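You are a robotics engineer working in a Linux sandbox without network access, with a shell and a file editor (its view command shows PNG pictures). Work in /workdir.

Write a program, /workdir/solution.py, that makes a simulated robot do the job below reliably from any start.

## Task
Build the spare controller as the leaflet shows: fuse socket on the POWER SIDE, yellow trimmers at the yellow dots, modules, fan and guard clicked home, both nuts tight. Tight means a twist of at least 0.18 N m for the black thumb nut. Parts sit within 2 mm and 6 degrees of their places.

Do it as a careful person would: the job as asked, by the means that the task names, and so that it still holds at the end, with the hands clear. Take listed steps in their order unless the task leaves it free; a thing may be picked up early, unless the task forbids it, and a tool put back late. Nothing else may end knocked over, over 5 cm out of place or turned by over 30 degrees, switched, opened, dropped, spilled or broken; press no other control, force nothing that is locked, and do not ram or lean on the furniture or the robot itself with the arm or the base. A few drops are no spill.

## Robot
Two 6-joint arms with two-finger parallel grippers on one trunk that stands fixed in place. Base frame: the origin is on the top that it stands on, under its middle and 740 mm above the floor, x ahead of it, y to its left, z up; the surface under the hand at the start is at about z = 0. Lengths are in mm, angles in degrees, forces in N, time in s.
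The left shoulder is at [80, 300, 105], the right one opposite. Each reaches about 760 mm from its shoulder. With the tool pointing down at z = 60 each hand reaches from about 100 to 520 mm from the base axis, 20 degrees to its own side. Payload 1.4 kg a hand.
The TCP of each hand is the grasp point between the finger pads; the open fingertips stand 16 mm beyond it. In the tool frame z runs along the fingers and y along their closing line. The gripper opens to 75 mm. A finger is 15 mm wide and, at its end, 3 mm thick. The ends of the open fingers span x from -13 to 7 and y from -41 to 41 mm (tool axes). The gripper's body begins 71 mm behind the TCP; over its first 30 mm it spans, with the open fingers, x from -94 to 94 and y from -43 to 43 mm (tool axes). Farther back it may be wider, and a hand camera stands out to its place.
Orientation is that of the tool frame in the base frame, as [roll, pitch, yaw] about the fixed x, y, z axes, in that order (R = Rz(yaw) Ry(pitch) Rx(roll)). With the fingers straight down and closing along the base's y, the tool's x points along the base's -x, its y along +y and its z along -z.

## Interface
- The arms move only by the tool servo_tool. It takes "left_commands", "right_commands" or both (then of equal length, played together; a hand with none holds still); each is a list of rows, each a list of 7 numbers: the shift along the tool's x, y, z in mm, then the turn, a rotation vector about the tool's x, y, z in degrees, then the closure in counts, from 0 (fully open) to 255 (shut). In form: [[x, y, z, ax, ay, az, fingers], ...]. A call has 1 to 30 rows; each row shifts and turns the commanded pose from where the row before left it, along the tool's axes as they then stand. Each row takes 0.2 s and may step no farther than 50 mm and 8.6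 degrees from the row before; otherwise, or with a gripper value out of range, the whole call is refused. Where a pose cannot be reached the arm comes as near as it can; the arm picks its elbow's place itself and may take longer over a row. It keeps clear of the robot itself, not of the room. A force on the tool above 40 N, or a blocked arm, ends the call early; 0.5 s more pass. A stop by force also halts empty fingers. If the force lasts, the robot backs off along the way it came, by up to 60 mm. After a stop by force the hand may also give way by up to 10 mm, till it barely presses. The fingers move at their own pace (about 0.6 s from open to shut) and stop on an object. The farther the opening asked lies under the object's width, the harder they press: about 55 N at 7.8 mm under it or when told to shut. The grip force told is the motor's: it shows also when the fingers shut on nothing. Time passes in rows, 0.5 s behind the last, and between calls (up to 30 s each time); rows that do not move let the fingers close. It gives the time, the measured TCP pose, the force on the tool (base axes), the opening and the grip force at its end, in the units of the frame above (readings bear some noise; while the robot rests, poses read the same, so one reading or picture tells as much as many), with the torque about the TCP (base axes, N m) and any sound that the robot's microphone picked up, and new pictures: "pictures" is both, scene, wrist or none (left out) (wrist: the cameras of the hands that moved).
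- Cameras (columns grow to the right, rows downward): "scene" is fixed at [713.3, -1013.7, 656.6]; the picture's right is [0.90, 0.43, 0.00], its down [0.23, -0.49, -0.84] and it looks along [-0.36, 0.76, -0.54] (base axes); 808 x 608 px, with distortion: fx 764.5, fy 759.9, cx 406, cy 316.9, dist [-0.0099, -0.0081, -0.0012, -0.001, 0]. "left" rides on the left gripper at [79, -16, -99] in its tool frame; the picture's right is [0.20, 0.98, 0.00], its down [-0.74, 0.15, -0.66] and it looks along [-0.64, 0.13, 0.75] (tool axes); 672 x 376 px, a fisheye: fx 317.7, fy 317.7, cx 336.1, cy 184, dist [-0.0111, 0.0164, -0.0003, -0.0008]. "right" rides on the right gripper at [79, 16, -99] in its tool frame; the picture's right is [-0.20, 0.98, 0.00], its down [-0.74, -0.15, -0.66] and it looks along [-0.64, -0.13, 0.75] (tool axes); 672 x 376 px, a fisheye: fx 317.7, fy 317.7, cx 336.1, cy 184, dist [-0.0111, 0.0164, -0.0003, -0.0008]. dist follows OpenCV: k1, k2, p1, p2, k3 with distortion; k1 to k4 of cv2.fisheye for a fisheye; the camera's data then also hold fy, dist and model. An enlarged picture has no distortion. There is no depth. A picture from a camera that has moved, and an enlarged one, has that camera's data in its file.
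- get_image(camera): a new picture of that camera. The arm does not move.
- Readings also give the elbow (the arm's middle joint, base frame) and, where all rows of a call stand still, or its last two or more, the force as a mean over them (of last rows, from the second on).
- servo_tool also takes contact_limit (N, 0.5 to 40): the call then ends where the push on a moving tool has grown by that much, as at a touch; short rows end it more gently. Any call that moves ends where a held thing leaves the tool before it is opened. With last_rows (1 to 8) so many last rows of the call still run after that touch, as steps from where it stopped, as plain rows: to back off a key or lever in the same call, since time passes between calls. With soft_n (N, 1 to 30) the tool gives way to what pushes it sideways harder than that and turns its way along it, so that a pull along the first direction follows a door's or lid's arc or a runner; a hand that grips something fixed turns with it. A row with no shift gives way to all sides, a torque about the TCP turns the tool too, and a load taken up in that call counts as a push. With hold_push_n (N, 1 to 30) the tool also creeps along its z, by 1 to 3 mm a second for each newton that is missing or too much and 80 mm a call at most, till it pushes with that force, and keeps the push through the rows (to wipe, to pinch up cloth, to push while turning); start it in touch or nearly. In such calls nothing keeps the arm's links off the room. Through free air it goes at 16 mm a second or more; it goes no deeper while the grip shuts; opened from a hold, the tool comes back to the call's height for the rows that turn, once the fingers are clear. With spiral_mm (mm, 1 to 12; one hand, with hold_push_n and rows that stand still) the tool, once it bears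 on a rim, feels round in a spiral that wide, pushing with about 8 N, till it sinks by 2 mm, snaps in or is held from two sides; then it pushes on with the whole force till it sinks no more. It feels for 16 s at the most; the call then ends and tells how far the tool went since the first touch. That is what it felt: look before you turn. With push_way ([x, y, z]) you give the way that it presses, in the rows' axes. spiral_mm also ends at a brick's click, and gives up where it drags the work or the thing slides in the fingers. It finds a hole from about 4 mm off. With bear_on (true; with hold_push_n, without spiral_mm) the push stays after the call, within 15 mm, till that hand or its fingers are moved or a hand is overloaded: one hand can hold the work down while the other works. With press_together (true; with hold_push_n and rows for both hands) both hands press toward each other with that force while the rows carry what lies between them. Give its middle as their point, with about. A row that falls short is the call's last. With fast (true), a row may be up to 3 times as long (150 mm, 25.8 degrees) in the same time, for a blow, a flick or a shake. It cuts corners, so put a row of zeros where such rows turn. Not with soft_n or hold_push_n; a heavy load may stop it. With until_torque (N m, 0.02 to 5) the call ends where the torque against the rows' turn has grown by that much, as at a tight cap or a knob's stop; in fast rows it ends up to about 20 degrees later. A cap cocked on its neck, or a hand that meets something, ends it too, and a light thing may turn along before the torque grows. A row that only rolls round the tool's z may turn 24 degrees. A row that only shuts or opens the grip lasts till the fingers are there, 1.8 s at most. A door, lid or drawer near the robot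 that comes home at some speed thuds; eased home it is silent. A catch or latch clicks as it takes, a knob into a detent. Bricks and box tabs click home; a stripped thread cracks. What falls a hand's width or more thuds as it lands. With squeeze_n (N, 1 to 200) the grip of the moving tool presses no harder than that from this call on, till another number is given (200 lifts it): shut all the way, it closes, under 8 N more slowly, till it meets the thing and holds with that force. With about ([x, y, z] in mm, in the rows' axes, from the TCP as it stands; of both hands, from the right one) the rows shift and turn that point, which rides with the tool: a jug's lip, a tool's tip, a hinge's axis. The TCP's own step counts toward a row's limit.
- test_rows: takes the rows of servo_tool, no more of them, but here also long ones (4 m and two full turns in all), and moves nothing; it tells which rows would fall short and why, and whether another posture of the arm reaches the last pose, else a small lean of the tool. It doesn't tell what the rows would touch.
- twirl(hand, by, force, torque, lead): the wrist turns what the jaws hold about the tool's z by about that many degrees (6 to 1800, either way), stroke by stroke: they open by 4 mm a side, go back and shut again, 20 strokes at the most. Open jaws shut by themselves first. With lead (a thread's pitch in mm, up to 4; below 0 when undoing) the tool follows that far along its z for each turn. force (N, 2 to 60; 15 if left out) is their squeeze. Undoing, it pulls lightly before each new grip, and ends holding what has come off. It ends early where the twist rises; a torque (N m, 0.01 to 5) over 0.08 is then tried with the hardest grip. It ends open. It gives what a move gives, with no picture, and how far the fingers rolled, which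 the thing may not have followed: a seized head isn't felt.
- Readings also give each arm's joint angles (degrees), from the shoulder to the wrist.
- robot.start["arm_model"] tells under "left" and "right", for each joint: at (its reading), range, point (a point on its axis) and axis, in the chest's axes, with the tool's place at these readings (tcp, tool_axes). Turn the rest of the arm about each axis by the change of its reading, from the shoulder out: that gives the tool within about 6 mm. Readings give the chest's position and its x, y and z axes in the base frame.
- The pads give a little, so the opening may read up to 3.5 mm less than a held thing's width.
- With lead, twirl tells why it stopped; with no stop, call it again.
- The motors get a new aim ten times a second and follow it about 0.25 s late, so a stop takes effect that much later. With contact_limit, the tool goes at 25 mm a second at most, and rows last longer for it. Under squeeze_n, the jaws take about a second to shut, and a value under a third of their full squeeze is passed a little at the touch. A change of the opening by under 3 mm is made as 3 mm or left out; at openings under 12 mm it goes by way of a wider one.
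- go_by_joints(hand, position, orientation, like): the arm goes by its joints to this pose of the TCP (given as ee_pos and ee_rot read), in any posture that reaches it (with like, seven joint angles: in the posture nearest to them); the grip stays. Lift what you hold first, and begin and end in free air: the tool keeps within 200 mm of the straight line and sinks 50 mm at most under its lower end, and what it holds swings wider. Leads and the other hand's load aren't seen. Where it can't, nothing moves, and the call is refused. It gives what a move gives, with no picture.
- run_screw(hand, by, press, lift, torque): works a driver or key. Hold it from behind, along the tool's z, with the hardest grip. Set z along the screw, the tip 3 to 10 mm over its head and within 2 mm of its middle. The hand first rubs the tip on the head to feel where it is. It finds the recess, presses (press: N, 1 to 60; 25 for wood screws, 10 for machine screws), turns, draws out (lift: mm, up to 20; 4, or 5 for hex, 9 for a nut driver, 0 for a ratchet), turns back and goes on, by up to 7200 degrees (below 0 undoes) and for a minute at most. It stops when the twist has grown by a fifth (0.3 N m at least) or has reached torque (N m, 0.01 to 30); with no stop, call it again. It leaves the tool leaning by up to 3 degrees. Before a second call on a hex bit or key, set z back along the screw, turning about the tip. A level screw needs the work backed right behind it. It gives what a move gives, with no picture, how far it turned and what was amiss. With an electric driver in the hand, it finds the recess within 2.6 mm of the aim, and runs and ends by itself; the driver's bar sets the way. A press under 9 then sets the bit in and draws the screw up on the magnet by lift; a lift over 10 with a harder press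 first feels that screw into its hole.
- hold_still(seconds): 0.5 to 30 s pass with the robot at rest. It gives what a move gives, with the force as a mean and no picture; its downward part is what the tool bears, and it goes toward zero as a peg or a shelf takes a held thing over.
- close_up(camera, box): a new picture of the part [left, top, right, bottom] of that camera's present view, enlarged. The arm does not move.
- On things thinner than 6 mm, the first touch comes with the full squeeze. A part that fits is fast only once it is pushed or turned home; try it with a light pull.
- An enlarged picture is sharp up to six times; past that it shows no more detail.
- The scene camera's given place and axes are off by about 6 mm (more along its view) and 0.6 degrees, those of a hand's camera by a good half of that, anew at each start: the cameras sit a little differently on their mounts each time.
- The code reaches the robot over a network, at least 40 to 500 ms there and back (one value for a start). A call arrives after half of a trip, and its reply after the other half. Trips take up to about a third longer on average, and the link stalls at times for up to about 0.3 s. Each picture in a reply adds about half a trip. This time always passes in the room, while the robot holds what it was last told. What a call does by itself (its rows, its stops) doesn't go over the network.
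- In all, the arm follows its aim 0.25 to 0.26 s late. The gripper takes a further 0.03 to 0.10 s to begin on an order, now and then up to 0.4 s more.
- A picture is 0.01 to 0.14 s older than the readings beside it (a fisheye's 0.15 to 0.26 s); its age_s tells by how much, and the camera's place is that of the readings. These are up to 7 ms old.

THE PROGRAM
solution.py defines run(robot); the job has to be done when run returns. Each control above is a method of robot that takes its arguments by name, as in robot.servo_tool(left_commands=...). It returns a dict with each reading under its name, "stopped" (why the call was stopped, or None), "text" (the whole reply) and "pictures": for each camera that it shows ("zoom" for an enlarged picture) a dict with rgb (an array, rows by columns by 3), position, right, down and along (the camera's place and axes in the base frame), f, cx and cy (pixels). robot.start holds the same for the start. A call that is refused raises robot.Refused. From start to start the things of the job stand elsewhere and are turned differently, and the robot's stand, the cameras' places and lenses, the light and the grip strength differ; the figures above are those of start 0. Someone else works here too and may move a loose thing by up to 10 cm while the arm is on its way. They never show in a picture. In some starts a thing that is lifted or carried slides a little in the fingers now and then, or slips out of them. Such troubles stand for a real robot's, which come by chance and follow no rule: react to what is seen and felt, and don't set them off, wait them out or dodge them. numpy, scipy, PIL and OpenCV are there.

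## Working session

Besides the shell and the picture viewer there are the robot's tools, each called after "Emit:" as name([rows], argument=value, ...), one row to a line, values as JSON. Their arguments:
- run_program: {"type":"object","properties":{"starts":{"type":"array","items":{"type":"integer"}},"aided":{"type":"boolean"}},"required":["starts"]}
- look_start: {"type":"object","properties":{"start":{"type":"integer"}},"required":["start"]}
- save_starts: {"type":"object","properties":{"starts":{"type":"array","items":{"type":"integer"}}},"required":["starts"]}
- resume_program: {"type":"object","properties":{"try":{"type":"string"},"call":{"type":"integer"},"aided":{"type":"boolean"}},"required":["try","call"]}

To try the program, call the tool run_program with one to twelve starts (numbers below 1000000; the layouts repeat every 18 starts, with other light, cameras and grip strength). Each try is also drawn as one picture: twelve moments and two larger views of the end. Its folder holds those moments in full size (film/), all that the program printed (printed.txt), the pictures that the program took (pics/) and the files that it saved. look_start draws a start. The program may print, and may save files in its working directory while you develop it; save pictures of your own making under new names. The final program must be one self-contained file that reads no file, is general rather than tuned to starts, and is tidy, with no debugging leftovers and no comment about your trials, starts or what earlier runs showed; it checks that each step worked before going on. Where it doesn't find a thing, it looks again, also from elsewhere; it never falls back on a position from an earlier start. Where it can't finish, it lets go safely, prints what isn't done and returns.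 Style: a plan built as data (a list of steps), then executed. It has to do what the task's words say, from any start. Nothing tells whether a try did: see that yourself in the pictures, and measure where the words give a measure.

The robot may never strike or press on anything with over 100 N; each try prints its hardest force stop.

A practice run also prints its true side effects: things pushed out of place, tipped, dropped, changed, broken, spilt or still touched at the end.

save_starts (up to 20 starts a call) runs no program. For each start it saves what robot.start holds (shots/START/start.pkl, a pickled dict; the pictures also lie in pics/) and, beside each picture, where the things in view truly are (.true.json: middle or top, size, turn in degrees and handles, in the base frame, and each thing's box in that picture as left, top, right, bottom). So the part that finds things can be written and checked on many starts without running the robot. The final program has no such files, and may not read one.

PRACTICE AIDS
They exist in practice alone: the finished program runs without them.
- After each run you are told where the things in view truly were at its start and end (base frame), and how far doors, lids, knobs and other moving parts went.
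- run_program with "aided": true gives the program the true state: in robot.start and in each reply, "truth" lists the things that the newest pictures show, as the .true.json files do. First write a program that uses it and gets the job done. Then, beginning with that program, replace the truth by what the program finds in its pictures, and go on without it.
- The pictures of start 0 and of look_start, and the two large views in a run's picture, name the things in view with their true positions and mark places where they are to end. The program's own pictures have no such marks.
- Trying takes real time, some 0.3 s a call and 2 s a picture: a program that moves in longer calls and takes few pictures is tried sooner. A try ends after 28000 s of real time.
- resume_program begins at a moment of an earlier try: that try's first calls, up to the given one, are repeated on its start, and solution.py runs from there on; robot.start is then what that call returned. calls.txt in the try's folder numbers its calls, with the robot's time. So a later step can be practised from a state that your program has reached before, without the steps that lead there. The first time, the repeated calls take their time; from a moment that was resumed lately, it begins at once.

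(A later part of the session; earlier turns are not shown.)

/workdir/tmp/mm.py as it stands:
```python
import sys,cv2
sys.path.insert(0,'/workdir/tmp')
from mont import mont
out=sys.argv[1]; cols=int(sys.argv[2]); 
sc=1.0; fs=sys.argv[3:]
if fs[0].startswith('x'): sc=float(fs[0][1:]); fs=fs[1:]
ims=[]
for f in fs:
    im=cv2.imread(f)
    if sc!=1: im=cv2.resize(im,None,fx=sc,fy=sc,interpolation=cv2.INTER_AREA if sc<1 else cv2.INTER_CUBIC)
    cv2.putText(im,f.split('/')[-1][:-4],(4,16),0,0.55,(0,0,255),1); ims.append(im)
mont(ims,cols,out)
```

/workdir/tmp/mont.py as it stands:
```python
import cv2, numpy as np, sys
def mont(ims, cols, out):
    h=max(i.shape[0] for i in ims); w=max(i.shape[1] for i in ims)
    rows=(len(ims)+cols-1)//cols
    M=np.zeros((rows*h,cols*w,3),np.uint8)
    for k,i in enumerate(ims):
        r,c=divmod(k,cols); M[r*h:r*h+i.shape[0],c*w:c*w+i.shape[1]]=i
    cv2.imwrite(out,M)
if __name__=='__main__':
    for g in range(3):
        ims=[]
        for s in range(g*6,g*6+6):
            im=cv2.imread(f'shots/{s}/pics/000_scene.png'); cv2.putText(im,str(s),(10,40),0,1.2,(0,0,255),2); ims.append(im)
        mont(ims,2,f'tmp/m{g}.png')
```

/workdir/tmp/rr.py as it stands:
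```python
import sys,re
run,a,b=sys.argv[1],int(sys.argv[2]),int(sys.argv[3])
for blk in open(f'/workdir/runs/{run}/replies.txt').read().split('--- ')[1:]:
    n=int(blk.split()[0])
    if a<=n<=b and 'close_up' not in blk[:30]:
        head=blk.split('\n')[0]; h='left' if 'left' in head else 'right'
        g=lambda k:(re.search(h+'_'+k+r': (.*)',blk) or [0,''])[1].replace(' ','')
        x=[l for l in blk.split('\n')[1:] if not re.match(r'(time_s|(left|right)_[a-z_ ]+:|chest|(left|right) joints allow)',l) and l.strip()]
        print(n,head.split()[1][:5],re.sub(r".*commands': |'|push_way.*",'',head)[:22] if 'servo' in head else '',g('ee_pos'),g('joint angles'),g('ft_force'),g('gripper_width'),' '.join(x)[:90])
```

```bash
cd /workdir; grep -v -E ' lag |spot |  >' runs/041_start23/log.txt | awk '$1<180 && $1>30' | cut -c1-150; grep -v -E ' lag |spot ' runs/041_start23/log.txt | awk '$1>986' | cut -c1-170 | head -120
```

```text
32 survey  [293.9  45.9  33. ]
32 CHECKPOINT bearings  [wall 108 cpu 24] t=72
35 survey  [266.4 386.8  13.5]
35 drag board left  [-82.3 -94.3   0.   12.1 262.  390.8  14. ]
38 sight board 0.91x0.76/0.95 [-3.37 -0.52  1.05 -0.84  0.91 -0.13]
41 touched  [  1.1   0.3  -0.4   0.2  -0.2  -0.1   1.4   1.5  10.5  21.4  11.9 113.9  65.1  -6.5 -10.5]
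42 dragged  [-87.1 -92.1 -10.5   0.4   0.4  -0.3 -82.3 -94.3   0.   -0.3   0.2   1.7]
50 mount 0.95x0.98/0.15 [-4.85  0.8   4.54 -0.24  0.   -0.03]
51 calibrate 0.68x0.98/0.94 [ -8.83 -18.86  -0.22  -1.47   4.17  -1.97]
51 trim  [-1.85 -0.19 -0.05  3.62 -1.57  0.66  0.13]
54 calibrate 0.91x0.98/0.87 [ 3.8  -0.05 -4.61  0.17 -0.94 -0.05]
54 trim  [-1.94  0.37 -0.2   2.93 -1.39 -0.18  0.33]
57 calibrate 0.86x0.98/0.93 [-0.78 -0.84 -4.96 -0.06 -0.14  0.16]
57 trim  [-2.22  0.28  0.43  2.46 -1.74 -0.65  0.49]
60 calibrate 0.79x0.95/0.97 [ 0.21  0.44 -0.26 -0.33 -0.35 -0.09]
60 trim  [-2.17  0.3   0.4   2.47 -1.63 -0.67  0.71]
63 survey  [179.7 296.5  14. ]
63 route board right  [  2.9   4.   13.8  49.1 185.6 315.   16.4]
67 sight board 0.38x0.63/0.96 [ 5.54  6.17 -1.98 -0.44 -1.98 -1.3 ]
67 TROUBLE board  the board is not where it was @ persist>fit>fetch>take>pick>reach_for>sight
76 survey  [185.6 315.   16.4]
76 route board right  [  3.1   4.   13.8  49.  187.5 314.6  16. ]
81 sight board 0.82x0.69/0.93 [ 1.66  1.26  2.54 -0.08 -0.01  0.02]
86 at grip  [-0.3  0.5  0.7  0.1 -0.  -0.  48.9 -0.8]
87 shut  [13.3  13.8  -0.27  0.54  0.5   0.01 -0.18  0.15]
89 hold board 0.63x0.61/0.94 [ 0.08 -0.2  -0.42  0.05 -0.36 -0.13 13.3 ]
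89 set down  [ 482.  -335.1    0.     0.    47.7    1.8    0.     1. ]
94 hold board 0.66x0.78/0.96 [ 0.69 -0.33 -0.07  0.09  0.08  0.25 13.3 ]
95 touch  [ 8.   -0.76 -2.1  -0.73 -0.77 -0.09  0.07  0.5  -1.2   4.1 ]
101 survey  [ 481.3 -338.1    9.6]
101 TROUBLE board  the board cannot be taken hold of @ persist>fit>fetch>take
108 survey  [ 482.2 -337.4    5.9]
108 TROUBLE board  the board cannot be taken hold of @ persist>fit>fetch>take
115 survey  [ 482.1 -336.     5.6]
115 TROUBLE board  the board cannot be taken hold of @ persist>fit>fetch>take
122 survey  [ 482.7 -336.5    6. ]
122 route board right  [   2.4    4.    13.8    2.4  482.3 -337.9    6.3]
125 sight board 0.91x0.79/0.85 [ 1.22  1.22  1.6  -0.4   0.46  0.15]
129 at grip  [ 0.12  0.21  0.35 -0.07  0.24  0.09  2.17 -0.04]
130 shut  [13.3  13.8   0.42  0.2   0.53 -0.06  0.14  0.09]
132 hold board 0.92x0.76/0.81 [-0.32 -0.58  0.12 -0.21 -0.15 -0.14 13.3 ]
132 set down  [ 459.1 -297.8    0.     0.     2.9    1.3    0.     1. ]
135 hold board 0.90x0.79/0.81 [-0.39  0.26  0.56 -0.   -0.04  0.13 13.3 ]
136 touch  [ 8.   -1.94 -0.39 -0.52 -0.49  0.17  0.07 -0.5  -0.5   0.7 ]
142 survey  [ 457.  -298.5    9.2]
142 route board right  [   1.7    4.    30.     5.7  456.7 -299.6   10.1]
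145 sight board 0.85x0.79/0.96 [-1.07 -0.8  -2.6   0.07 -0.36 -0.02]
150 at grip  [ 0.75  0.29 -1.7   0.05  0.11 -0.02  6.01 -0.1 ]
152 shut  [29.3 30.  -0.4  0.   1.4 -0.  -0.2  0. ]
154 hold board 0.91x0.73/0.85 [ 0.5 -0.   0.1 -0.   0.2 -0.  29.3]
154 CHECKPOINT board held  [wall 418 cpu 91] t=355
157 hold board 0.90x0.76/0.85 [ 0.  -0.1  0.  -0.1 -0.2 -0.  29.3]
158 sight base 0.98x0.91/0.51 [-0.64 -1.3   1.92 -0.15  0.11  0.1 ]
158 line up  [ 1.2 -0.8 62.7 -0.3 -0.1  0.1]
160 hold board 0.86x0.75/0.85 [-0.1  0.  -0.1 -0.1 -0.1 -0.1 29.3]
161 sight base 0.97x0.90/0.54 [-0.79 -1.24  1.78  0.04  0.19  0.19]
161 line up  [-0.1  0.6 45.7  0.1 -0.4 -0.2]
165 before  [-0.1  0.2 44.7  0.  -0.  -0.1]
166 enter  [ 0.3  0.1 41.4  0.3  0.3 -0.1  2.4  3.7  3.5]
167 spiral  [-0.48 -0.14  0.83 -0.18 -0.06 -0.28  0.1   1.3  -0.7 ]
170 touch  [ 8.   -0.38  0.13  0.43  0.06  0.09  0.04 -0.9  -0.6   0.1 ]
173 CHECKPOINT board offered  [wall 455 cpu 94] t=390
174 sight board 0.89x0.81/0.80 [ 0.03  0.    0.47 -0.02  0.35 -0.18]
175 sight base 0.93x0.87/0.82 [-1.22 -0.87  2.13  0.08  0.28  0.2 ]
175 CHECK board  [-0.05 -0.02  0.57 -0.35  0.1  -0.05]
175 CHECKPOINT board done  [wall 460 cpu 96] t=390
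987    >  servo_tool stops so far: 1, the hardest at 49 N
988    >  servo_tool stops so far: 1, the hardest at 49 N
989    >  go_by_joints stops so far: 1, the hardest at 49 N
990    >  servo_tool stops so far: 1, the hardest at 49 N
991    >  servo_tool stops so far: 1, the hardest at 49 N
992    >  go_by_joints stops so far: 1, the hardest at 49 N
993 survey  [ 198.8 -110.3    3.5]
993 route fuse left  [   3.8    4.    19.     0.1  193.5 -109.4    3.5]
994    >  servo_tool stops so far: 1, the hardest at 49 N
995    >  servo_tool stops so far: 1, the hardest at 49 N
996    >  go_by_joints stops so far: 1, the hardest at 49 N
997    >  servo_tool stops so far: 1, the hardest at 49 N
998    >  servo_tool stops so far: 1, the hardest at 49 N
999    >  go_by_joints stops so far: 1, the hardest at 49 N
1000 sight fuse 0.92x0.92/1.00 [ 8.39 -2.1   3.54 -0.53 -0.88 -0.41]
1001    >  servo_tool stops so far: 1, the hardest at 49 N
1002    >  servo_tool stops so far: 1, the hardest at 49 N
1003    >  servo_tool stops so far: 1, the hardest at 49 N
1003 at grip  [-0.3   0.39 -0.69  0.03  0.07  0.14  1.11 -0.01]
1004    >  servo_tool stops so far: 1, the hardest at 49 N
1004 shut  [17.9  19.   -0.09 -0.2  -0.8  -0.14 -0.08  0.14]
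1005    >  servo_tool stops so far: 1, the hardest at 49 N
1006 hold fuse 0.83x0.93/0.87 [ 0.49 -0.21 -1.45  0.38  3.25  0.03 17.9 ]
1006 set down  [90.6 77.5  3.5  0.   3.2  3.5  2.   0. ]
1007    >  servo_tool stops so far: 1, the hardest at 49 N
1008    >  servo_tool stops so far: 1, the hardest at 49 N
1009    >  go_by_joints stops so far: 1, the hardest at 49 N
1010 hold fuse 0.92x0.92/0.88 [-0.57 -0.09  0.58  0.44 -0.12  0.44 17.9 ]
1011    >  servo_tool stops so far: 1, the hardest at 49 N | stopped in row 10 (left hand): the force on the tool changed by as much as was asked; the commanded pose now 
1011 touch  [ 8.   -0.19 -1.26  1.82 -0.49 -0.11  0.03  0.4  -1.1   0.5 ]
1012    >  go_by_joints stops so far: 1, the hardest at 49 N
1013    >  servo_tool stops so far: 1, the hardest at 49 N
1014    >  servo_tool stops so far: 1, the hardest at 49 N
1015    >  servo_tool stops so far: 1, the hardest at 49 N
1016    >  go_by_joints stops so far: 1, the hardest at 49 N
1017 survey  [98.6 69.4  3.6]
1017 TROUBLE fuse  the fuse cannot be taken hold of @ persist>fit>fetch>take
1018    >  servo_tool stops so far: 1, the hardest at 49 N
1019    >  servo_tool stops so far: 1, the hardest at 49 N
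1020    >  go_by_joints stops so far: 1, the hardest at 49 N
1021    >  servo_tool stops so far: 1, the hardest at 49 N
1022    >  servo_tool stops so far: 1, the hardest at 49 N
1023    >  go_by_joints stops so far: 1, the hardest at 49 N
1024 survey  [102.4  66.8  10.7]
1024 route fuse right  [ 2.8  4.  19.  48.  95.9 71.4  3.5]
1025    >  servo_tool stops so far: 1, the hardest at 49 N
1026    >  servo_tool stops so far: 1, the hardest at 49 N
1027    >  go_by_joints stops so far: 1, the hardest at 49 N
1028    >  servo_tool stops so far: 1, the hardest at 49 N
1029    >  servo_tool stops so far: 1, the hardest at 49 N
1030    >  go_by_joints stops so far: 1, the hardest at 49 N
1031 sight fuse 0.85x0.86/1.00 [3.82 6.71 3.8  0.84 0.35 0.03]
1032    >  servo_tool stops so far: 1, the hardest at 49 N
1033    >  servo_tool stops so far: 1, the hardest at 49 N
1034    >  servo_tool stops so far: 1, the hardest at 49 N
1035    >  servo_tool stops so far: 1, the hardest at 49 N
1036    >  servo_tool stops so far: 1, the hardest at 49 N
1036 at grip  [ 0.7  0.7 -1.9 -0.  -0.  -0.3 48.8 -0.8]
1037    >  servo_tool stops so far: 1, the hardest at 49 N
1038    >  servo_tool stops so far: 1, the hardest at 49 N
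1038 shut  [17.8  19.    0.59 -0.77 -1.87 -0.11 -0.15  0.1 ]
1039    >  servo_tool stops so far: 1, the hardest at 49 N
1040 hold fuse 0.90x0.92/0.87 [ 0.32 -0.99 -3.08 -0.43 -0.9  -0.37 17.8 ]
1040 set down  [101.6  57.6   0.2  -6.   36.7   1.9   0.    1. ]
1041    >  servo_tool stops so far: 1, the hardest at 49 N
1042    >  go_by_joints stops so far: 1, the hardest at 49 N
1043 hold fuse 0.82x0.87/0.85 [-0.25  0.03  0.44  0.1   0.1   0.1  17.8 ]
1044    >  servo_tool stops so far: 1, the hardest at 49 N
1044 touch  [ 8.   -0.62  0.7  -0.17  0.67  0.72 -0.02  1.2  -0.6   2.9 ]
1045    >  go_by_joints stops so far: 1, the hardest at 49 N
1046    >  servo_tool stops so far: 1, the hardest at 49 N
1047    >  servo_tool stops so far: 1, the hardest at 49 N
1048    >  servo_tool stops so far: 1, the hardest at 49 N
1049    >  servo_tool stops so far: 1, the hardest at 49 N
1050    >  go_by_joints stops so far: 1, the hardest at 49 N
1051    >  servo_tool stops so far: 1, the hardest at 49 N
1052    >  servo_tool stops so far: 1, the hardest at 49 N
1053    >  go_by_joints stops so far: 1, the hardest at 49 N
1054 survey  [98.6 58.2 10.5]
1054 route fuse right  [ 1.5  4.  19.   6.7 78.  65.6 10.6]
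1055    >  servo_tool stops so far: 1, the hardest at 49 N
1056    >  servo_tool stops so far: 1, the hardest at 49 N
1057    >  go_by_joints stops so far: 1, the hardest at 49 N
1058    >  servo_tool stops so far: 1, the hardest at 49 N
1059    >  servo_tool stops so far: 1, the hardest at 49 N
1060    >  servo_tool stops so far: 1, the hardest at 49 N
1061    >  servo_tool stops so far: 1, the hardest at 49 N
1062    >  go_by_joints stops so far: 1, the hardest at 49 N
1063 sight fuse 0.61x0.90/1.00 [ 0.66  5.04 -5.57 -0.54 -2.58  0.3 ]
1064    >  servo_tool stops so far: 1, the hardest at 49 N
1065    >  servo_tool stops so far: 1, the hardest at 49 N
1066    >  servo_tool stops so far: 1, the hardest at 49 N
1067    >  servo_tool stops so far: 1, the hardest at 49 N
1068    >  servo_tool stops so far: 1, the hardest at 49 N
1068 at grip  [ 0.12  0.49 -0.55 -0.08 -0.05 -0.05  9.17 -0.16]
1069    >  servo_tool stops so far: 1, the hardest at 49 N
1069 shut  [17.8  19.    0.6   0.58 -0.45 -0.04  0.05 -0.05]
1070    >  servo_tool stops so far: 1, the hardest at 49 N
1071 hold fuse 0.51x0.91/0.66 [-1.46  0.   -3.72 -0.13 10.45  0.05 17.8 ]
1071 CHECKPOINT fuse held  [wall 2583 cpu 622] t=2667
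1072    >  servo_tool stops so far: 1, the hardest at 49 N
1073    >  servo_tool stops so far: 1, the hardest at 49 N
1074    >  servo_tool stops so far: 1, the hardest at 49 N
1075    >  go_by_joints stops so far: 1, the hardest at 49 N
1076 hold fuse 0.68x0.91/0.69 [-4.12  0.17  6.95 -0.16  4.79 -0.1  17.8 ]
1077 sight board 0.88x0.65/0.49 [-0.16  1.2   3.57  0.35  0.51 -0.26]
1077 line up  [-0.95 -8.04 18.26  4.97 -0.34  0.99]
1078    >  servo_tool stops so far: 1, the hardest at 49 N
1079 hold fuse 0.76x0.72/0.71 [-1.05  0.14  0.68 -0.03  0.73 -0.03 17.8 ]
1080 sight board 0.83x0.61/0.53 [ 0.1   0.72  3.    0.36  0.42 -0.23]
1080 line up  [-1.16  0.13 17.26  1.22  0.72 -0.09]
1081    >  servo_tool stops so far: 1, the hardest at 49 N
1082    >  servo_tool stops so far: 1, the hardest at 49 N
1083    >  servo_tool stops so far: 1, the hardest at 49 N
1084    >  servo_tool stops so far: 1, the hardest at 49 N
1084 before  [ 0.24 -0.13 11.64  0.1   0.05 -0.05]
1085    >  servo_tool stops so far: 1, the hardest at 49 N
1085 enter  [ 0.45 -0.43  0.99 -0.1   0.16 -0.08  1.6   2.    0.5 ]
1086    >  servo_tool stops so far: 1, the hardest at 49 N
1086 pushed  [-0.47 -0.34 -4.84  0.41  1.34 -0.13 18.   -0.4  -0.1  11.  ]
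```

```bash
cd /workdir; sed -i 's/(left|right) joints allow)/(left|right) joints allow|stops so far)/' dev/lib.py tmp/rr.py; grep -v -E ' lag |spot |  >' runs/041_start23/log.txt | awk '$1>1085' | cut -c1-150 | head -70; grep -E '  >.*(above|force on the tool (was|of)|N\b)' runs/041_start23/log.txt | grep -v 'changed by as much' | grep -E 'stopped' | cut -c1-260 | head; cat src/l_fit.py
```

```text
1086 pushed  [-0.47 -0.34 -4.84  0.41  1.34 -0.13 18.   -0.4  -0.1  11.  ]
1087 pushed  [-0.7 -0.6 -6.5  0.8  2.2 -0.2 24.  -2.6 -2.1 21.1]
1090 CHECKPOINT fuse offered  [wall 2637 cpu 633] t=2718
1091 sight fuse 0.57x0.90/0.82 [-1.16  1.46  1.69 -0.78  0.78 -1.46]
1092 sight board 0.82x0.60/0.49 [-0.83  1.6   3.75  0.44  0.42 -0.05]
1092 CHECK fuse  [-1.5  -0.16 -2.18  0.2   1.45 -1.8 ]
1095 sight fuse 0.62x0.85/0.86 [ 1.21 -0.47  3.84  0.27  0.77  0.46]
1099 poked  [-0.39  0.79 -7.52  1.03 -0.97 -0.01 18.   -2.2  -0.4  12.7 ]
1100 poked  [ 4.3  5.7 -8.5  2.7 -3.3  0.  24.  -3.3 -2.5 16.7]
1101 poked  [ 7.   4.6 -7.3  2.8 -4.6 -0.1 30.  -0.5  0.7  1.3]
1102 rammed  [ 6.8  7.  -9.4  3.7 -5.3 -0.1 30.  -1.2  0.4 11.4]
1104 TROUBLE fuse  the fuse does not click home @ persist>fit>click
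1115 survey  [260.9  96.2  23. ]
1115 route fuse right  [1906.     3.8   19.     6.   270.2  102.5   14.7]
1122 sight fuse 0.75x0.97/1.00 [ 3.72 -0.94  9.11 -1.42  3.23  1.  ]
1126 at grip  [ 0.51  1.03  0.18  0.26 -0.13  0.09  9.48 -0.16]
1128 shut  [18.1  19.    0.71  1.02  0.06  0.25 -0.23 -0.  ]
1130 hold fuse 0.93x0.20/0.80 [  1.5  -0.5  -3.    0.5 -20.8  -1.   18.1]
1130 TROUBLE fuse  the fuse has slipped @ persist>fit>fetch>take>pick>sense_hold
1133 set down  [179.9  70.2   3.5   0.    6.2   2.8   0.    0. ]
1136 hold fuse 0.90x0.90/0.63 [  1.4  -0.2  -2.7   0.3 -20.3  -0.8  18.1]
1137 touch  [ 8.    1.36  2.5   5.49  1.24 -0.55  0.28 -0.1  -0.7   3.9 ]
1147 survey  [184.3  62.5   3.8]
1147 route fuse right  [  3.7   1.6  19.   47.1 182.3  61.    4. ]
1154 sight fuse 0.80x0.85/1.00 [ 3.36 -4.    5.03  0.17  2.47 -0.95]
1158 at grip  [ 0.5 -0.3 -0.9 -0.1 -0.2 -0.  47.8 -0.7]
1160 shut  [17.8  19.   -0.46 -0.71  0.64 -0.06  0.18  0.02]
1162 hold fuse 0.85x0.65/0.90 [ 1.6   0.29 -1.82  0.03  0.65  0.35 17.8 ]
1162 set down  [ 141.  -123.3    0.1   -4.    37.3    1.7    0.     1. ]
1165 hold fuse 0.86x0.86/0.91 [-0.88  0.51  0.71  0.46 -0.22  0.26 17.8 ]
1166 touch  [ 8.   -1.55 -1.05  7.99 -0.38  0.37  0.   -0.1   0.3  -1.  ]
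1172 survey  [ 138.7 -124.9   10.5]
1172 route fuse left  [   4.1    4.    19.    17.8  127.3 -140.2    3.6]
1181 sight fuse 0.81x0.94/1.00 [ 6.65 -4.13  4.99 -1.45  0.29 -1.06]
1186 at grip  [ 0.54 -0.05 -2.4   0.29  0.15 -0.1  19.19 -0.33]
1188 shut  [17.8  19.    0.64 -0.76 -2.11  0.02  0.02  0.2 ]
1190 hold fuse 0.84x0.89/0.89 [ 0.17  0.34 -1.18  0.27 -0.19  0.3  17.8 ]
1190 set down  [134.2  63.    3.5   0.   17.8   2.8   0.    0. ]
1191 TROUBLE fuse  the left arm was stopped: stopped in row 17 (left hand): the held thing left the tool; the commanded pose is now the measured one @
1198 survey  [136.4  52.1   3.5]
1198 TROUBLE fuse  the fuse cannot be taken hold of @ persist>fit>fetch>take
1205 survey  [136.   33.8  10.7]
1205 route fuse right  [  2.    4.   19.    0.  136.4  33.2  10.4]
1214 sight fuse 0.61x0.89/1.00 [ 2.41  3.33  1.27  0.16 -1.06 -0.36]
1219 at grip  [ 0.37 -0.6  -1.86 -0.38  0.13 -0.13  1.29  0.01]
1221 shut  [17.8  19.    0.25  1.03  1.25  0.46 -0.06  0.07]
1223 hold fuse 0.62x0.74/0.75 [-0.82  0.02  1.99 -0.16 -8.79  0.15 17.8 ]
1223 set down  [144.8  36.4   0.    0.    9.1   1.1   0.    1. ]
1226 hold fuse 0.58x0.90/0.73 [ -4.91  -0.    -2.26   0.26 -19.83   0.16  17.8 ]
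1227 touch  [ 8.    0.06  1.19 -3.85  0.34 -0.1  -0.12  0.4   2.2   4.9 ]
1228 touch  [16.   -1.05 -1.9  -3.25 -0.41  0.3  -0.1  -1.   -0.6  -1.1 ]
1238 survey  [147.5  38.5  10.5]
1238 TROUBLE fuse  the fuse cannot be taken hold of @ persist>fit>fetch>take
1245 survey  [141.3  34.1  10.4]
1245 TROUBLE fuse  the fuse cannot be taken hold of @ persist>fit>fetch>take
1252 survey  [141.4  35.   10.5]
1252 TROUBLE fuse  the fuse cannot be taken hold of @ persist>fit>fetch>take
1259 survey  [142.   33.9  10.4]
1259 TROUBLE fuse  the fuse cannot be taken hold of @ persist>fit>fetch>take
1266 survey  [142.5  33.9  10.9]
1266 TROUBLE fuse  the fuse cannot be taken hold of @ persist>fit>fetch>take
1272 END  maxrss 576 MB wall 3011 cpu 752
700    >  servo_tool stops so far: 1, the hardest at 49 N | stopped in row 1 (left hand): the force on the tool passed its limit at 49 N (the readings are from after the stop); the commanded pose is now the measured one STOPPED stopped in row 1 (left hand): th
702    >  servo_tool stops so far: 1, the hardest at 49 N | stopped in row 6 (left hand): the held thing left the tool; the commanded pose is now the measured one STOPPED stopped in row 6 (left hand): the held thing left the tool; the commanded pose is now the
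894    >  servo_tool the right tool went since the first touch: [-0.1, -0.7, -4.8] | heard: snap | stops so far: 1, the hardest at 49 N | stopped in row 8 (right hand): it sank and bears again, or is held from two sides; the commanded pose is now the measured 
930    >  servo_tool stops so far: 1, the hardest at 49 N | stopped in row 7 (left hand): the held thing left the tool; the commanded pose is now the measured one STOPPED stopped in row 7 (left hand): the held thing left the tool; the commanded pose is now the
1101    >  servo_tool stops so far: 2, the hardest at 49 N | stopped in row 5 (right hand): the force on the tool passed its limit at 47 N (the readings are from after the stop); the commanded pose is now the measured one STOPPED stopped in row 5 (right hand):
1191    >  servo_tool stops so far: 2, the hardest at 49 N | stopped in row 17 (left hand): the held thing left the tool; the commanded pose is now the measured one STOPPED stopped in row 17 (left hand): the held thing left the tool; the commanded pose is now 


# ---------------------------------------------------------------- fitting

STUD_SHOULDER = 51.6        # from this height down, the studs fill the holes of board and hood
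NUT_TORQUE, THREAD_PITCH, WINDING_STEP, NUT_OPENING = 0.42, 0.85, 7.5, 38
NUT_GRIP = pose(5 * UP) @ spin(x=180) @ pose(-FINGER_TIP)


@dataclass
class Step:
    """One part to be fitted."""
    title: str
    part: str
    host: str               # what it goes on
    seat: tuple             # its place in the host's frame
    fasten: str             # how it goes home: it rests, clicks or screws
    mouth: float            # how far above its place it first meets what guides it
    headroom: float         # how far above its place it clears everything
    tilt: float = 6         # how far the hand may lean
    pecks: int = 1          # how often it is tried round its aim before the hand feels for the mouth
    watched: bool = False   # whether it hides its host from the hand's camera


def module(title, part, socket):
    return Step(title, part, "board", (*socket, BOARD_TOP), "click", SOCKET_TOP - BOARD_TOP, 30)


PLAN = [
    Step("board", "board", "base", (0, 0, POST_TOP), "rest", STUD_SHOULDER - POST_TOP, 70, tilt=25),
    *[module(f"driver {number}", "driver", socket) for number, socket in enumerate(DRIVER_SOCKETS, 1)],
    module("radio", "radio", RADIO_SOCKET),
    module("terminal block", "terminal block", TERMINAL_SOCKET),
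    module("fuse", "fuse", FUSE_SOCKET),
    Step("hood", "hood", "base", (0, 0, RIM), "rest", STUD_SHOULDER - RIM - HOOD_TOP + 3, 62, tilt=25, watched=True),
    Step("fan", "fan", "hood", (0, 0, HOOD_TOP), "click", 9.7, 22, tilt=10),
    Step("guard", "guard", "hood", (0, 0, HOOD_TOP + 14.5), "click", 6, 22, tilt=10),
    *[Step(f"nut {number}", "nut", "hood", (x, 0, HOOD_TOP), "screw", STUD_TOP - RIM - HOOD_TOP, 30, tilt=1, pecks=7)
      for number, x in enumerate(both(STUD_X), 1)],
]


class Misfit(Trouble):
    """A part lies on its seat in a way that only taking it off again can mend."""


class Fitter(Handler):
    """Puts a held part on its seat, and fastens it."""

    def seat(self, step):
        return self.bench.one(step.host).pose @ pose(step.seat)

    def goal(self, step):
        return Goal([self.seat(step) @ turn for turn in KINDS[step.part].turns], step.headroom, step.tilt)

    def over(self, arm, seat, height):
        """The joints that hold the part at a height over its seat."""
        return arm.solve(seat @ pose(height * UP) @ inv(arm.hold))

    def height(self, arm, seat):
        return (inv(seat) @ arm.tool @ arm.hold)[2, 3]

    def lower(self, arm, seat, start, end):
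        heights = np.linspace(start, end, 1 + int(np.ceil(abs(start - end) / 4)))
        self.go(arm, [self.over(arm, seat, height) for height in heights], stride=6)

    def look_again(self, arm, step, seat):
        """Measures the hold, and gives the seat as it is seen from where the hand is."""
        host = self.bench.one(step.host)
        self.sense_hold(arm)
        if step.watched:
            seen = upright(arm.tool @ arm.hold @ inv(self.watch(arm.held, host)))
        else:
            seen = self.sight(arm, host, 6, (2, 0.7))
        seat = nearest(KINDS[step.part], seen @ pose(step.seat), seat)
        DEV("line up", data=offset(np.eye(4), inv(seat) @ arm.tool @ arm.hold))
        return seat

    def entered(self, arm, step, seat):
        return self.robot.clicked or self.height(arm, seat) < step.mouth - min(3, step.mouth / 2)

    def enter(self, arm, step, seat):
        """Takes the part into its mouth, and gives its seat."""
        self.travel(arm, self.over(arm, seat, step.headroom))
        for height in (step.mouth + 22, step.mouth + 4):
            if height < step.headroom - 8:
                seat = self.look_again(arm, step, seat)
                self.lower(arm, seat, self.height(arm, seat), height)
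        catch = step.mouth
        for radius in (0.9, 1.5, 1.0, 2.0):
            seat = self.look_again(arm, step, seat)
            catch = max(catch, self.height(arm, seat) - 8)
            for peck in range(step.pecks):
                aim = seat @ pose(carry(spin(z=137.5 * peck), (radius * min(peck, 1), 0, 0)))
                self.lower(arm, aim, catch + 4, catch + 2.5)
                arm.settle(self.over(arm, aim, catch + 2.5), 0.7)
                DEV("before", data=offset(np.eye(4), inv(seat) @ arm.tool @ arm.hold))
                self.lower(arm, aim, catch, step.mouth - 6.5)
                DEV("enter", data=np.r_[offset(np.eye(4), inv(seat) @ arm.tool @ arm.hold), arm.read("ft_force")])
                if self.entered(arm, step, seat) and not step.watched:
                    return seat
                catch = max(self.height(arm, seat) + 1, step.mouth)
            arm.bear_down(8, spiral_mm=4)
            DEV("spiral", data=np.r_[offset(np.eye(4), inv(seat) @ arm.tool @ arm.hold), arm.read("ft_force")])
            if self.entered(arm, step, seat):
                return seat
            self.lower(arm, seat, catch + 7, catch + 4)
        raise Trouble(f"the {step.part} does not go in")

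    def offer(self, arm, step, seat):
        """Takes the held part down onto its seat, as far as it goes."""
        self.robot.clicked = False
        seat = self.enter(arm, step, seat)
        if step.fasten == "click":
            for force in (18, 24):
                if not self.robot.clicked:
                    arm.bear_down(force)
                    DEV("pushed", data=np.r_[offset(np.eye(4), inv(seat) @ arm.tool @ arm.hold), force, arm.read("ft_force")])
        else:
            height = self.height(arm, seat)
            self.lower(arm, seat, height, min(height, 5))
            self.touch_down(arm, seat @ inv(arm.hold))

    def misfit(self, arm, step, thing):
        """How far a part is seen to be from its place, less what an error along the line of sight explains."""
        seen = thing.pose = self.sight(arm, thing, 6, (2, 2, 3, 2, 2, 3))
        seat = nearest(thing.kind, self.sight(arm, self.bench.one(step.host), 6, (2, 0.7)) @ pose(step.seat), seen)
        miss, ray = offset(np.eye(4), inv(seat) @ seen), carry(inv(seat) @ arm.tool, arm.mount[:3, 3])
        ray /= norm(ray)
        return miss - np.r_[ray, 0, 0, 0] * (miss[:2] @ ray[:2]) / (ray[:2] @ ray[:2] + 0.3)

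    def check(self, arm, step, thing, rise):
        """Makes sure, if need be from several sides, that a part is over its place and no higher than this."""
        for look in range(3):
            if look or step.watched:
                arm = self.face(thing.middle, 150 + thing.kind.shape.radius, slant=50 if step.watched else 30) or arm
            with suppress(Trouble):
                miss = self.misfit(arm, step, thing)
                DEV("CHECK " + step.title, data=miss)
                if norm(miss[:2]) < 3 and -3.5 < miss[2] < rise and norm(miss[3:5]) < 6:
                    return
        raise Misfit(f"the {step.part} does not sit in its place")

    def rest(self, arm, step, thing):
        self.check(arm, step, thing, 2.5)

    def click(self, arm, step, thing):
        """Presses on the part with the shut fingers, unless it has been heard to click already."""
        if self.robot.clicked:
            return
        self.check(arm, step, thing, step.mouth + 1)
        top = carry(thing.pose, thing.kind.shape.corners[:, 2].max() * UP)
        tools = fingertip_on(top, any_attitudes(self.random, 2000, 15))
        costs = Room(arm, self.bench.heights(arm, thing)).costs(tools, 0) + 0.02 * tilt_of(tools)
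        costs += norm(np.nan_to_num(arm.solve(tools)) - arm.joints, axis=1) / 200
        joints = self.reach_for(arm, thing, inv(thing.pose) @ tools[costs.argmin()], 40)
        if joints is None:
            raise Trouble(f"the {step.part} cannot be pressed")
        self.touch(arm, arm.tool_at(joints))
        for force in (18, 24, 30):
            if not self.robot.clicked:
                arm.bear_down(force)
                DEV("poked", data=np.r_[offset(arm.tool_at(joints), arm.tool), force, arm.read("ft_force")])
        if not self.robot.clicked:
            arm.send([np.r_[-3 * UP @ arm.tool[:3, :3], 0, 0, 0]] * 8)
            DEV("rammed", data=np.r_[offset(arm.tool_at(joints), arm.tool), force, arm.read("ft_force")])
        arm.relax()
        self.lift(arm, HOVER)
        if not self.robot.clicked:
            raise Misfit(f"the {step.part} does not click home")

    def longest_stroke(self, arm, nut):
        """Grips in a nut's frame that turn it clockwise, from a pair of its flats on, as far as the arm can."""
        grips = turning(2, -np.arange(0, 600, WINDING_STEP)) @ NUT_GRIP
        tools = upright(nut.pose) @ grips
        joints = arm.solve(tools)
        able = np.isfinite(Room(arm, self.bench.heights(arm, nut)).costs(tools, NUT_OPENING)) & (arm.leeway(joints) > 7)
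        return max((grips[first:first + np.argmin(np.r_[able[first:first + 31], False])]
                    for first in range(0, 48, round(45 / WINDING_STEP))), key=len)

    def stroke(self, arm, nut):
        """Takes a new grip on a nut and turns it; tells whether it has come tight."""
        grips = self.longest_stroke(arm, nut)
        start = upright(nut.pose) @ grips[0]
        arm.open_to(NUT_OPENING)
        if norm((arm.tool - start)[:3, 3]) < 12:
            back = arm.rolled(start)
            self.go(arm, arm.solve(start @ turning(2, np.linspace(back, 0, 2 + int(abs(back) / WINDING_STEP)))))
        else:
            self.travel(arm, arm.above(start, 20))
        nut.pose = upright(nearest(nut.kind, self.sight(arm, nut, 6, (2, 2, 2, 1, 1, 8)), nut.pose))
        tools = nut.pose @ grips
        self.go(arm, [arm.solve(tools[0])], stride=6)
        arm.settle(arm.solve(tools[0]), 1.0, 1)
        arm.open_to(0)
        if abs(arm.opening - 24.5) > 3:
            raise Trouble("the fingers missed the nut")
        path = [joints for joints in arm.solve(moved(tools[1:], -3 * UP)) if arm.leeway(joints) > 0]
        arm.follow(path, until_torque=0.6 * NUT_TORQUE)
        DEV("stroke", data=np.r_[len(path), arm.read("moment")[2] * 100, arm.read("ft_force"), arm.joints[5], arm.opening, nut.pose[:3, 3]])
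        for joints in path:
            if joints[5] > arm.joints[5] + 3 and arm.read("moment")[2] < NUT_TORQUE:
                self.go(arm, [joints])
                DEV("notch", data=np.r_[arm.read("moment")[2] * 100, arm.read("ft_force"), arm.joints[5], arm.opening])
        turned = arm.rolled(tools[0])
        nut.pose = nut.pose @ pose(-THREAD_PITCH * turned / 360 * UP, (0, 0, -turned))
        return arm.read("moment")[2] >= NUT_TORQUE

    def screw(self, arm, step, nut):
        """Winds a nut down until it is tight on its seat."""
        self.check(arm, step, nut, step.mouth - 2)
        arm = max(self.arms, key=lambda each: len(self.longest_stroke(each, nut)) + 12 * (each is arm))
        if not arm.calibrated:
            self.calibrate(arm)
        if not any(self.stroke(arm, nut) for _ in range(30)):
            raise Trouble("the nut does not come tight")
        arm.relax()
        arm.open_to(NUT_OPENING)
        self.lift(arm, 25)
        try:
            self.check(arm, step, nut, 3.5)
        except Misfit as misfit:
            raise Trouble("the nut binds above its seat") from misfit
```

```bash
cd /workdir; R=runs/041_start23/v; python tmp/mm.py tmp/a.png 5 x0.55 $R/1017_*.jpg $R/1024_*.jpg $R/1031_*.jpg $R/1043_*.jpg $R/1054_*.jpg $R/1063_*.jpg $R/1071_*.jpg $R/1076_*.jpg $R/1079_*.jpg $R/1091_*.jpg $R/1115_*.jpg $R/1122_*.jpg $R/1214_*.jpg $R/1223_*.jpg $R/1238_*.jpg
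```

```text
(no output)
```

View /workdir/tmp/a.png

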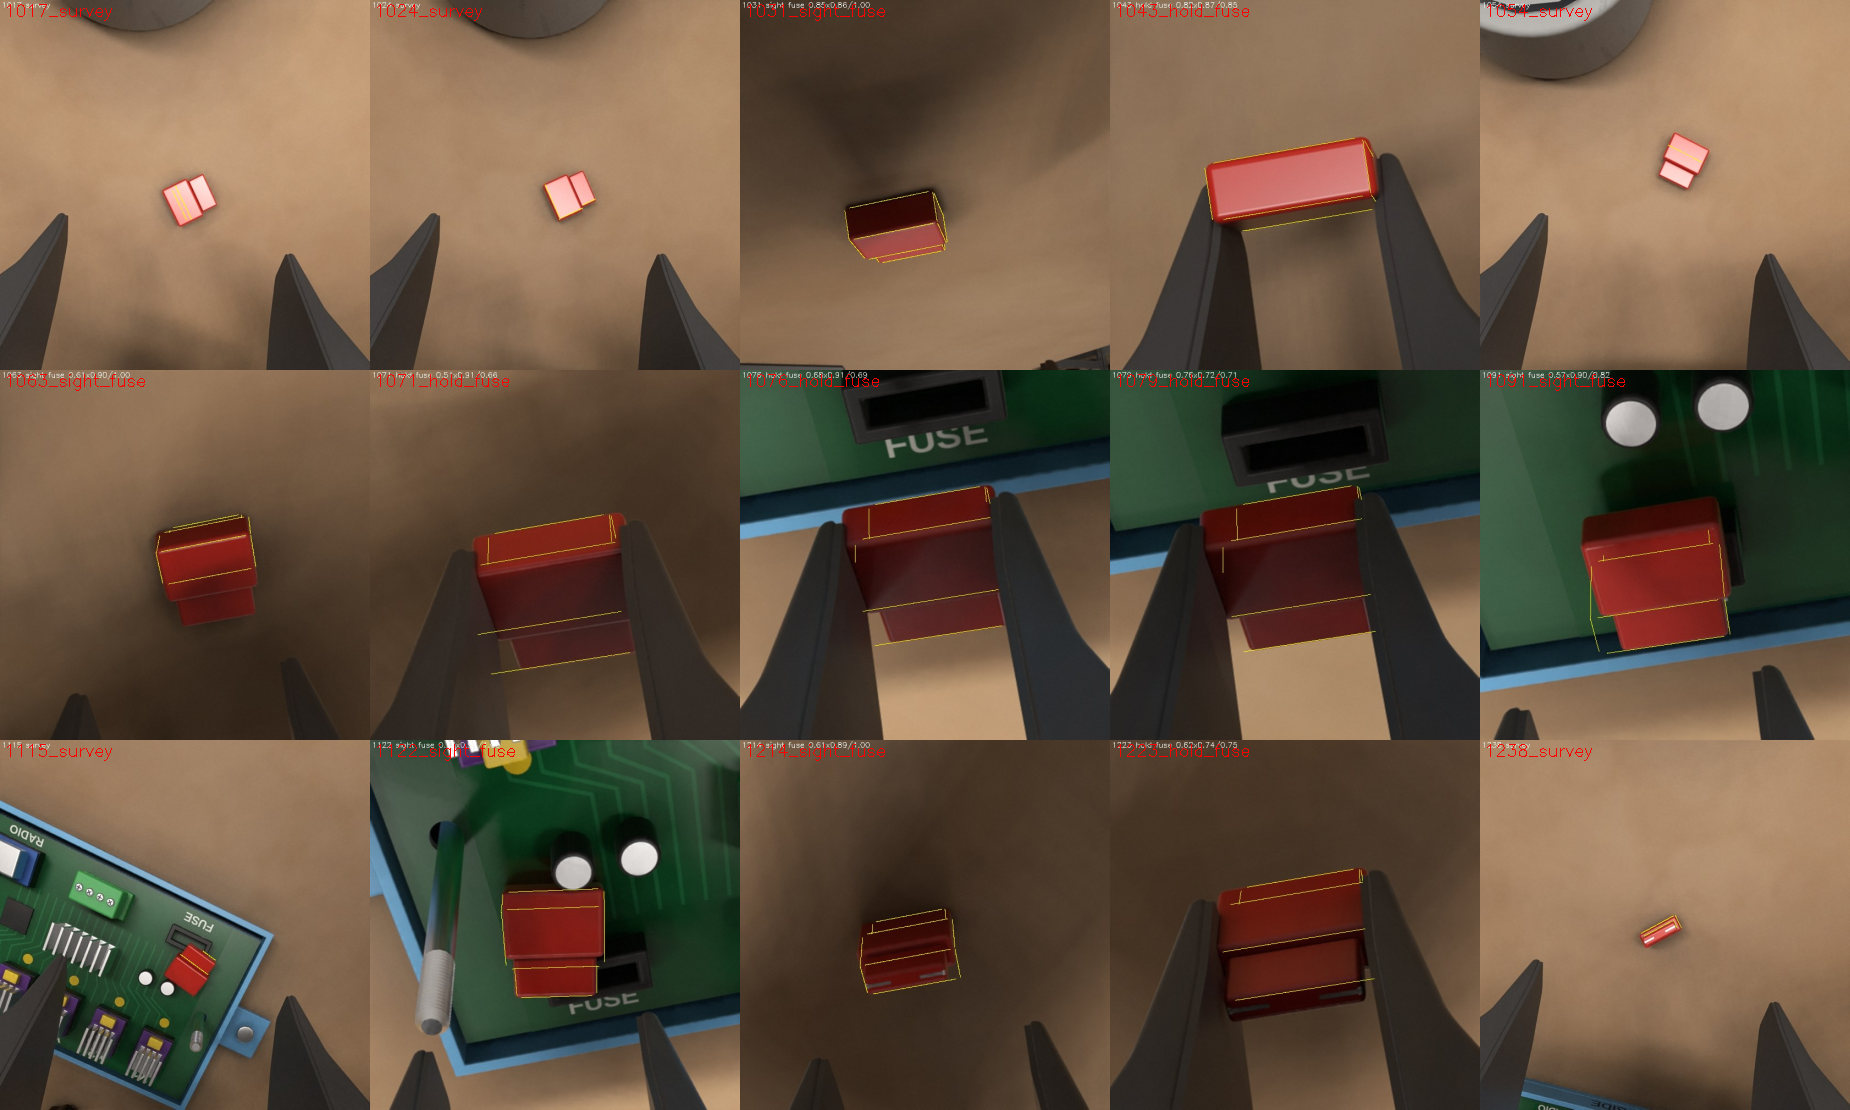

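```bash
cd /workdir; sed -n '1,60p' src/b_shape.py; R=runs/041_start27/v; ls $R | awk -F_ '$1>905 && $1<945' | grep jpg; python tmp/mm.py tmp/a.png 4 x0.6 $(ls $R/*.jpg | awk -F'[/_]' '$5>905 && $5<945' | head -8); python tmp/rr.py 041_start27 917 928
```

```text
# ---------------------------------------------------------------- shapes

# Each paint's hue and its spread, and the ranges of its saturation and of its brightness over the bench's.
PAINTS = {
    "bench": (-50, 2, 0.22, 0.42, -0.8, 0.1),
    "wood": (-68, 2, 0.22, 0.5, 0.33, 1.2),
    "paper": (-60, 10, 0.03, 0.17, -0.1, 1.5),
    "black": (-40, 15, -0.12, 0.14, -3.0, -0.3),
    "metal": (-40, 10, -0.1, 0.12, -0.6, 1.5),
    "white": (-40, 10, -0.05, 0.08, 0.0, 1.5),
    "blue": (154, 4, 0.3, 0.7, -0.7, 0.7),
    "board": (212, 3, 0.25, 1.2, -1.2, 0.4),
    "green": (226, 9, 0.45, 1.4, -1.2, 0.5),
    "red": (-8, 4, 0.3, 1.6, -1.2, 1.0),
    "purple": (53, 7, 0.28, 1.1, -1.4, 0.6),
    "navy": (123, 6, 0.3, 1.1, -1.2, 0.6),
    "yellow": (-79, 3, 0.55, 1.5, -0.8, 0.7),
    "any": (0, 1e3, -9, 9, -9, 9),
    "other": (0, 1e3, -9, 9, -9, 9),
}
PAINT = {name: number for number, name in enumerate(PAINTS)}
ANY = PAINT["any"]


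@dataclass
class Solid:
    """A convex body between two outlines, each counter-clockwise as seen from the top."""
    foot: np.ndarray
    top: np.ndarray
    paint: str
    rounding: float = 0.0


def prism(outline, z, paint, rounding=0.0):
    foot, top = (np.c_[outline, np.full(len(outline), height)] for height in z)
    return Solid(foot, top, paint, rounding)


def span(half, middle=0.0):
    return middle - half, middle + half


def box(x, y, z, paint, rounding=0.0):
    return prism([(x[0], y[0]), (x[1], y[0]), (x[1], y[1]), (x[0], y[1])], z, paint, rounding)


def rod(x, y, radius, z, paint, sides=12, start=0.0):
    angles = np.radians(start + np.arange(sides) * 360 / sides)
    return prism(np.c_[x + radius * np.cos(angles), y + radius * np.sin(angles)], z, paint)


def dot(x, y, radius, z, paint, sides=12):
    """A round mark or hole in a face at height z."""
    return rod(x, y, radius, (z - 0.05, z + 0.02), paint, sides)


def walls(x, y, thick, z, paint):
    return [box(x, (y[0], y[0] + thick), z, paint), box(x, (y[1] - thick, y[1]), z, paint),
            box((x[0], x[0] + thick), y, z, paint), box((x[1] - thick, x[1]), y, z, paint)]
0910_sight_nut.jpg
0911_sight_hood.jpg
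0914_survey.jpg
0917_sight_nut.jpg
0931_survey.jpg
0934_survey.jpg
918 servo 6} [526.7,-62.5,42.6] [21.5,57.0,0.0,39.8,78.0,87.8,100.5] [-4.5,-1.1,-0.2] 31.9 
919 servo 1} [528.5,-62.1,41.8] [21.5,57.7,0.0,38.7,78.3,87.8,100.5] [-4.1,-1.5,-0.6] 31.9 
920 servo 3} [527.4,-63.0,37.5] [21.4,57.6,0.0,39.8,77.8,87.6,100.5] [6.4,3.2,0.7] 31.9 
921 servo 2} [527.4,-63.3,40.9] [21.4,57.2,0.0,39.8,77.9,87.7,100.5] [0.5,0.4,-0.5] 31.9 
922 servo 5} [523.9,-63.5,31.2] [21.5,57.2,0.0,42.0,76.8,87.5,100.5] [2.2,1.3,0.9] 31.9 
923 servo 4} [525.4,-64.1,24.4] [21.5,57.5,0.0,42.9,75.6,87.9,100.4] [-1.2,0.4,-0.6] 31.9 
924 servo 1} [525.5,-63.7,23.6] [21.5,57.9,0.0,42.3,75.9,87.9,100.4] [-4.4,-2.0,-0.7] 14.6 
925 servo 1} [525.5,-63.7,23.6] [21.5,57.9,0.0,42.3,75.9,87.9,100.4] [-3.1,-1.6,-0.8] 14.6 
926 servo 1} [524.8,-63.5,22.9] [21.5,57.8,0.0,42.6,75.7,87.9,100.4] [-4.3,-0.1,-1.3] 22.8 
927 go_by  [525.1,-63.5,21.4] [21.5,58.0,0.0,42.5,75.7,87.8,100.4] [1.3,0.9,1.2] 22.8 
928 servo 7} [526.5,-63.7,61.4] [21.4,55.4,0.0,38.5,79.6,87.9,100.4] [2.0,1.3,0.3] 22.8 
```

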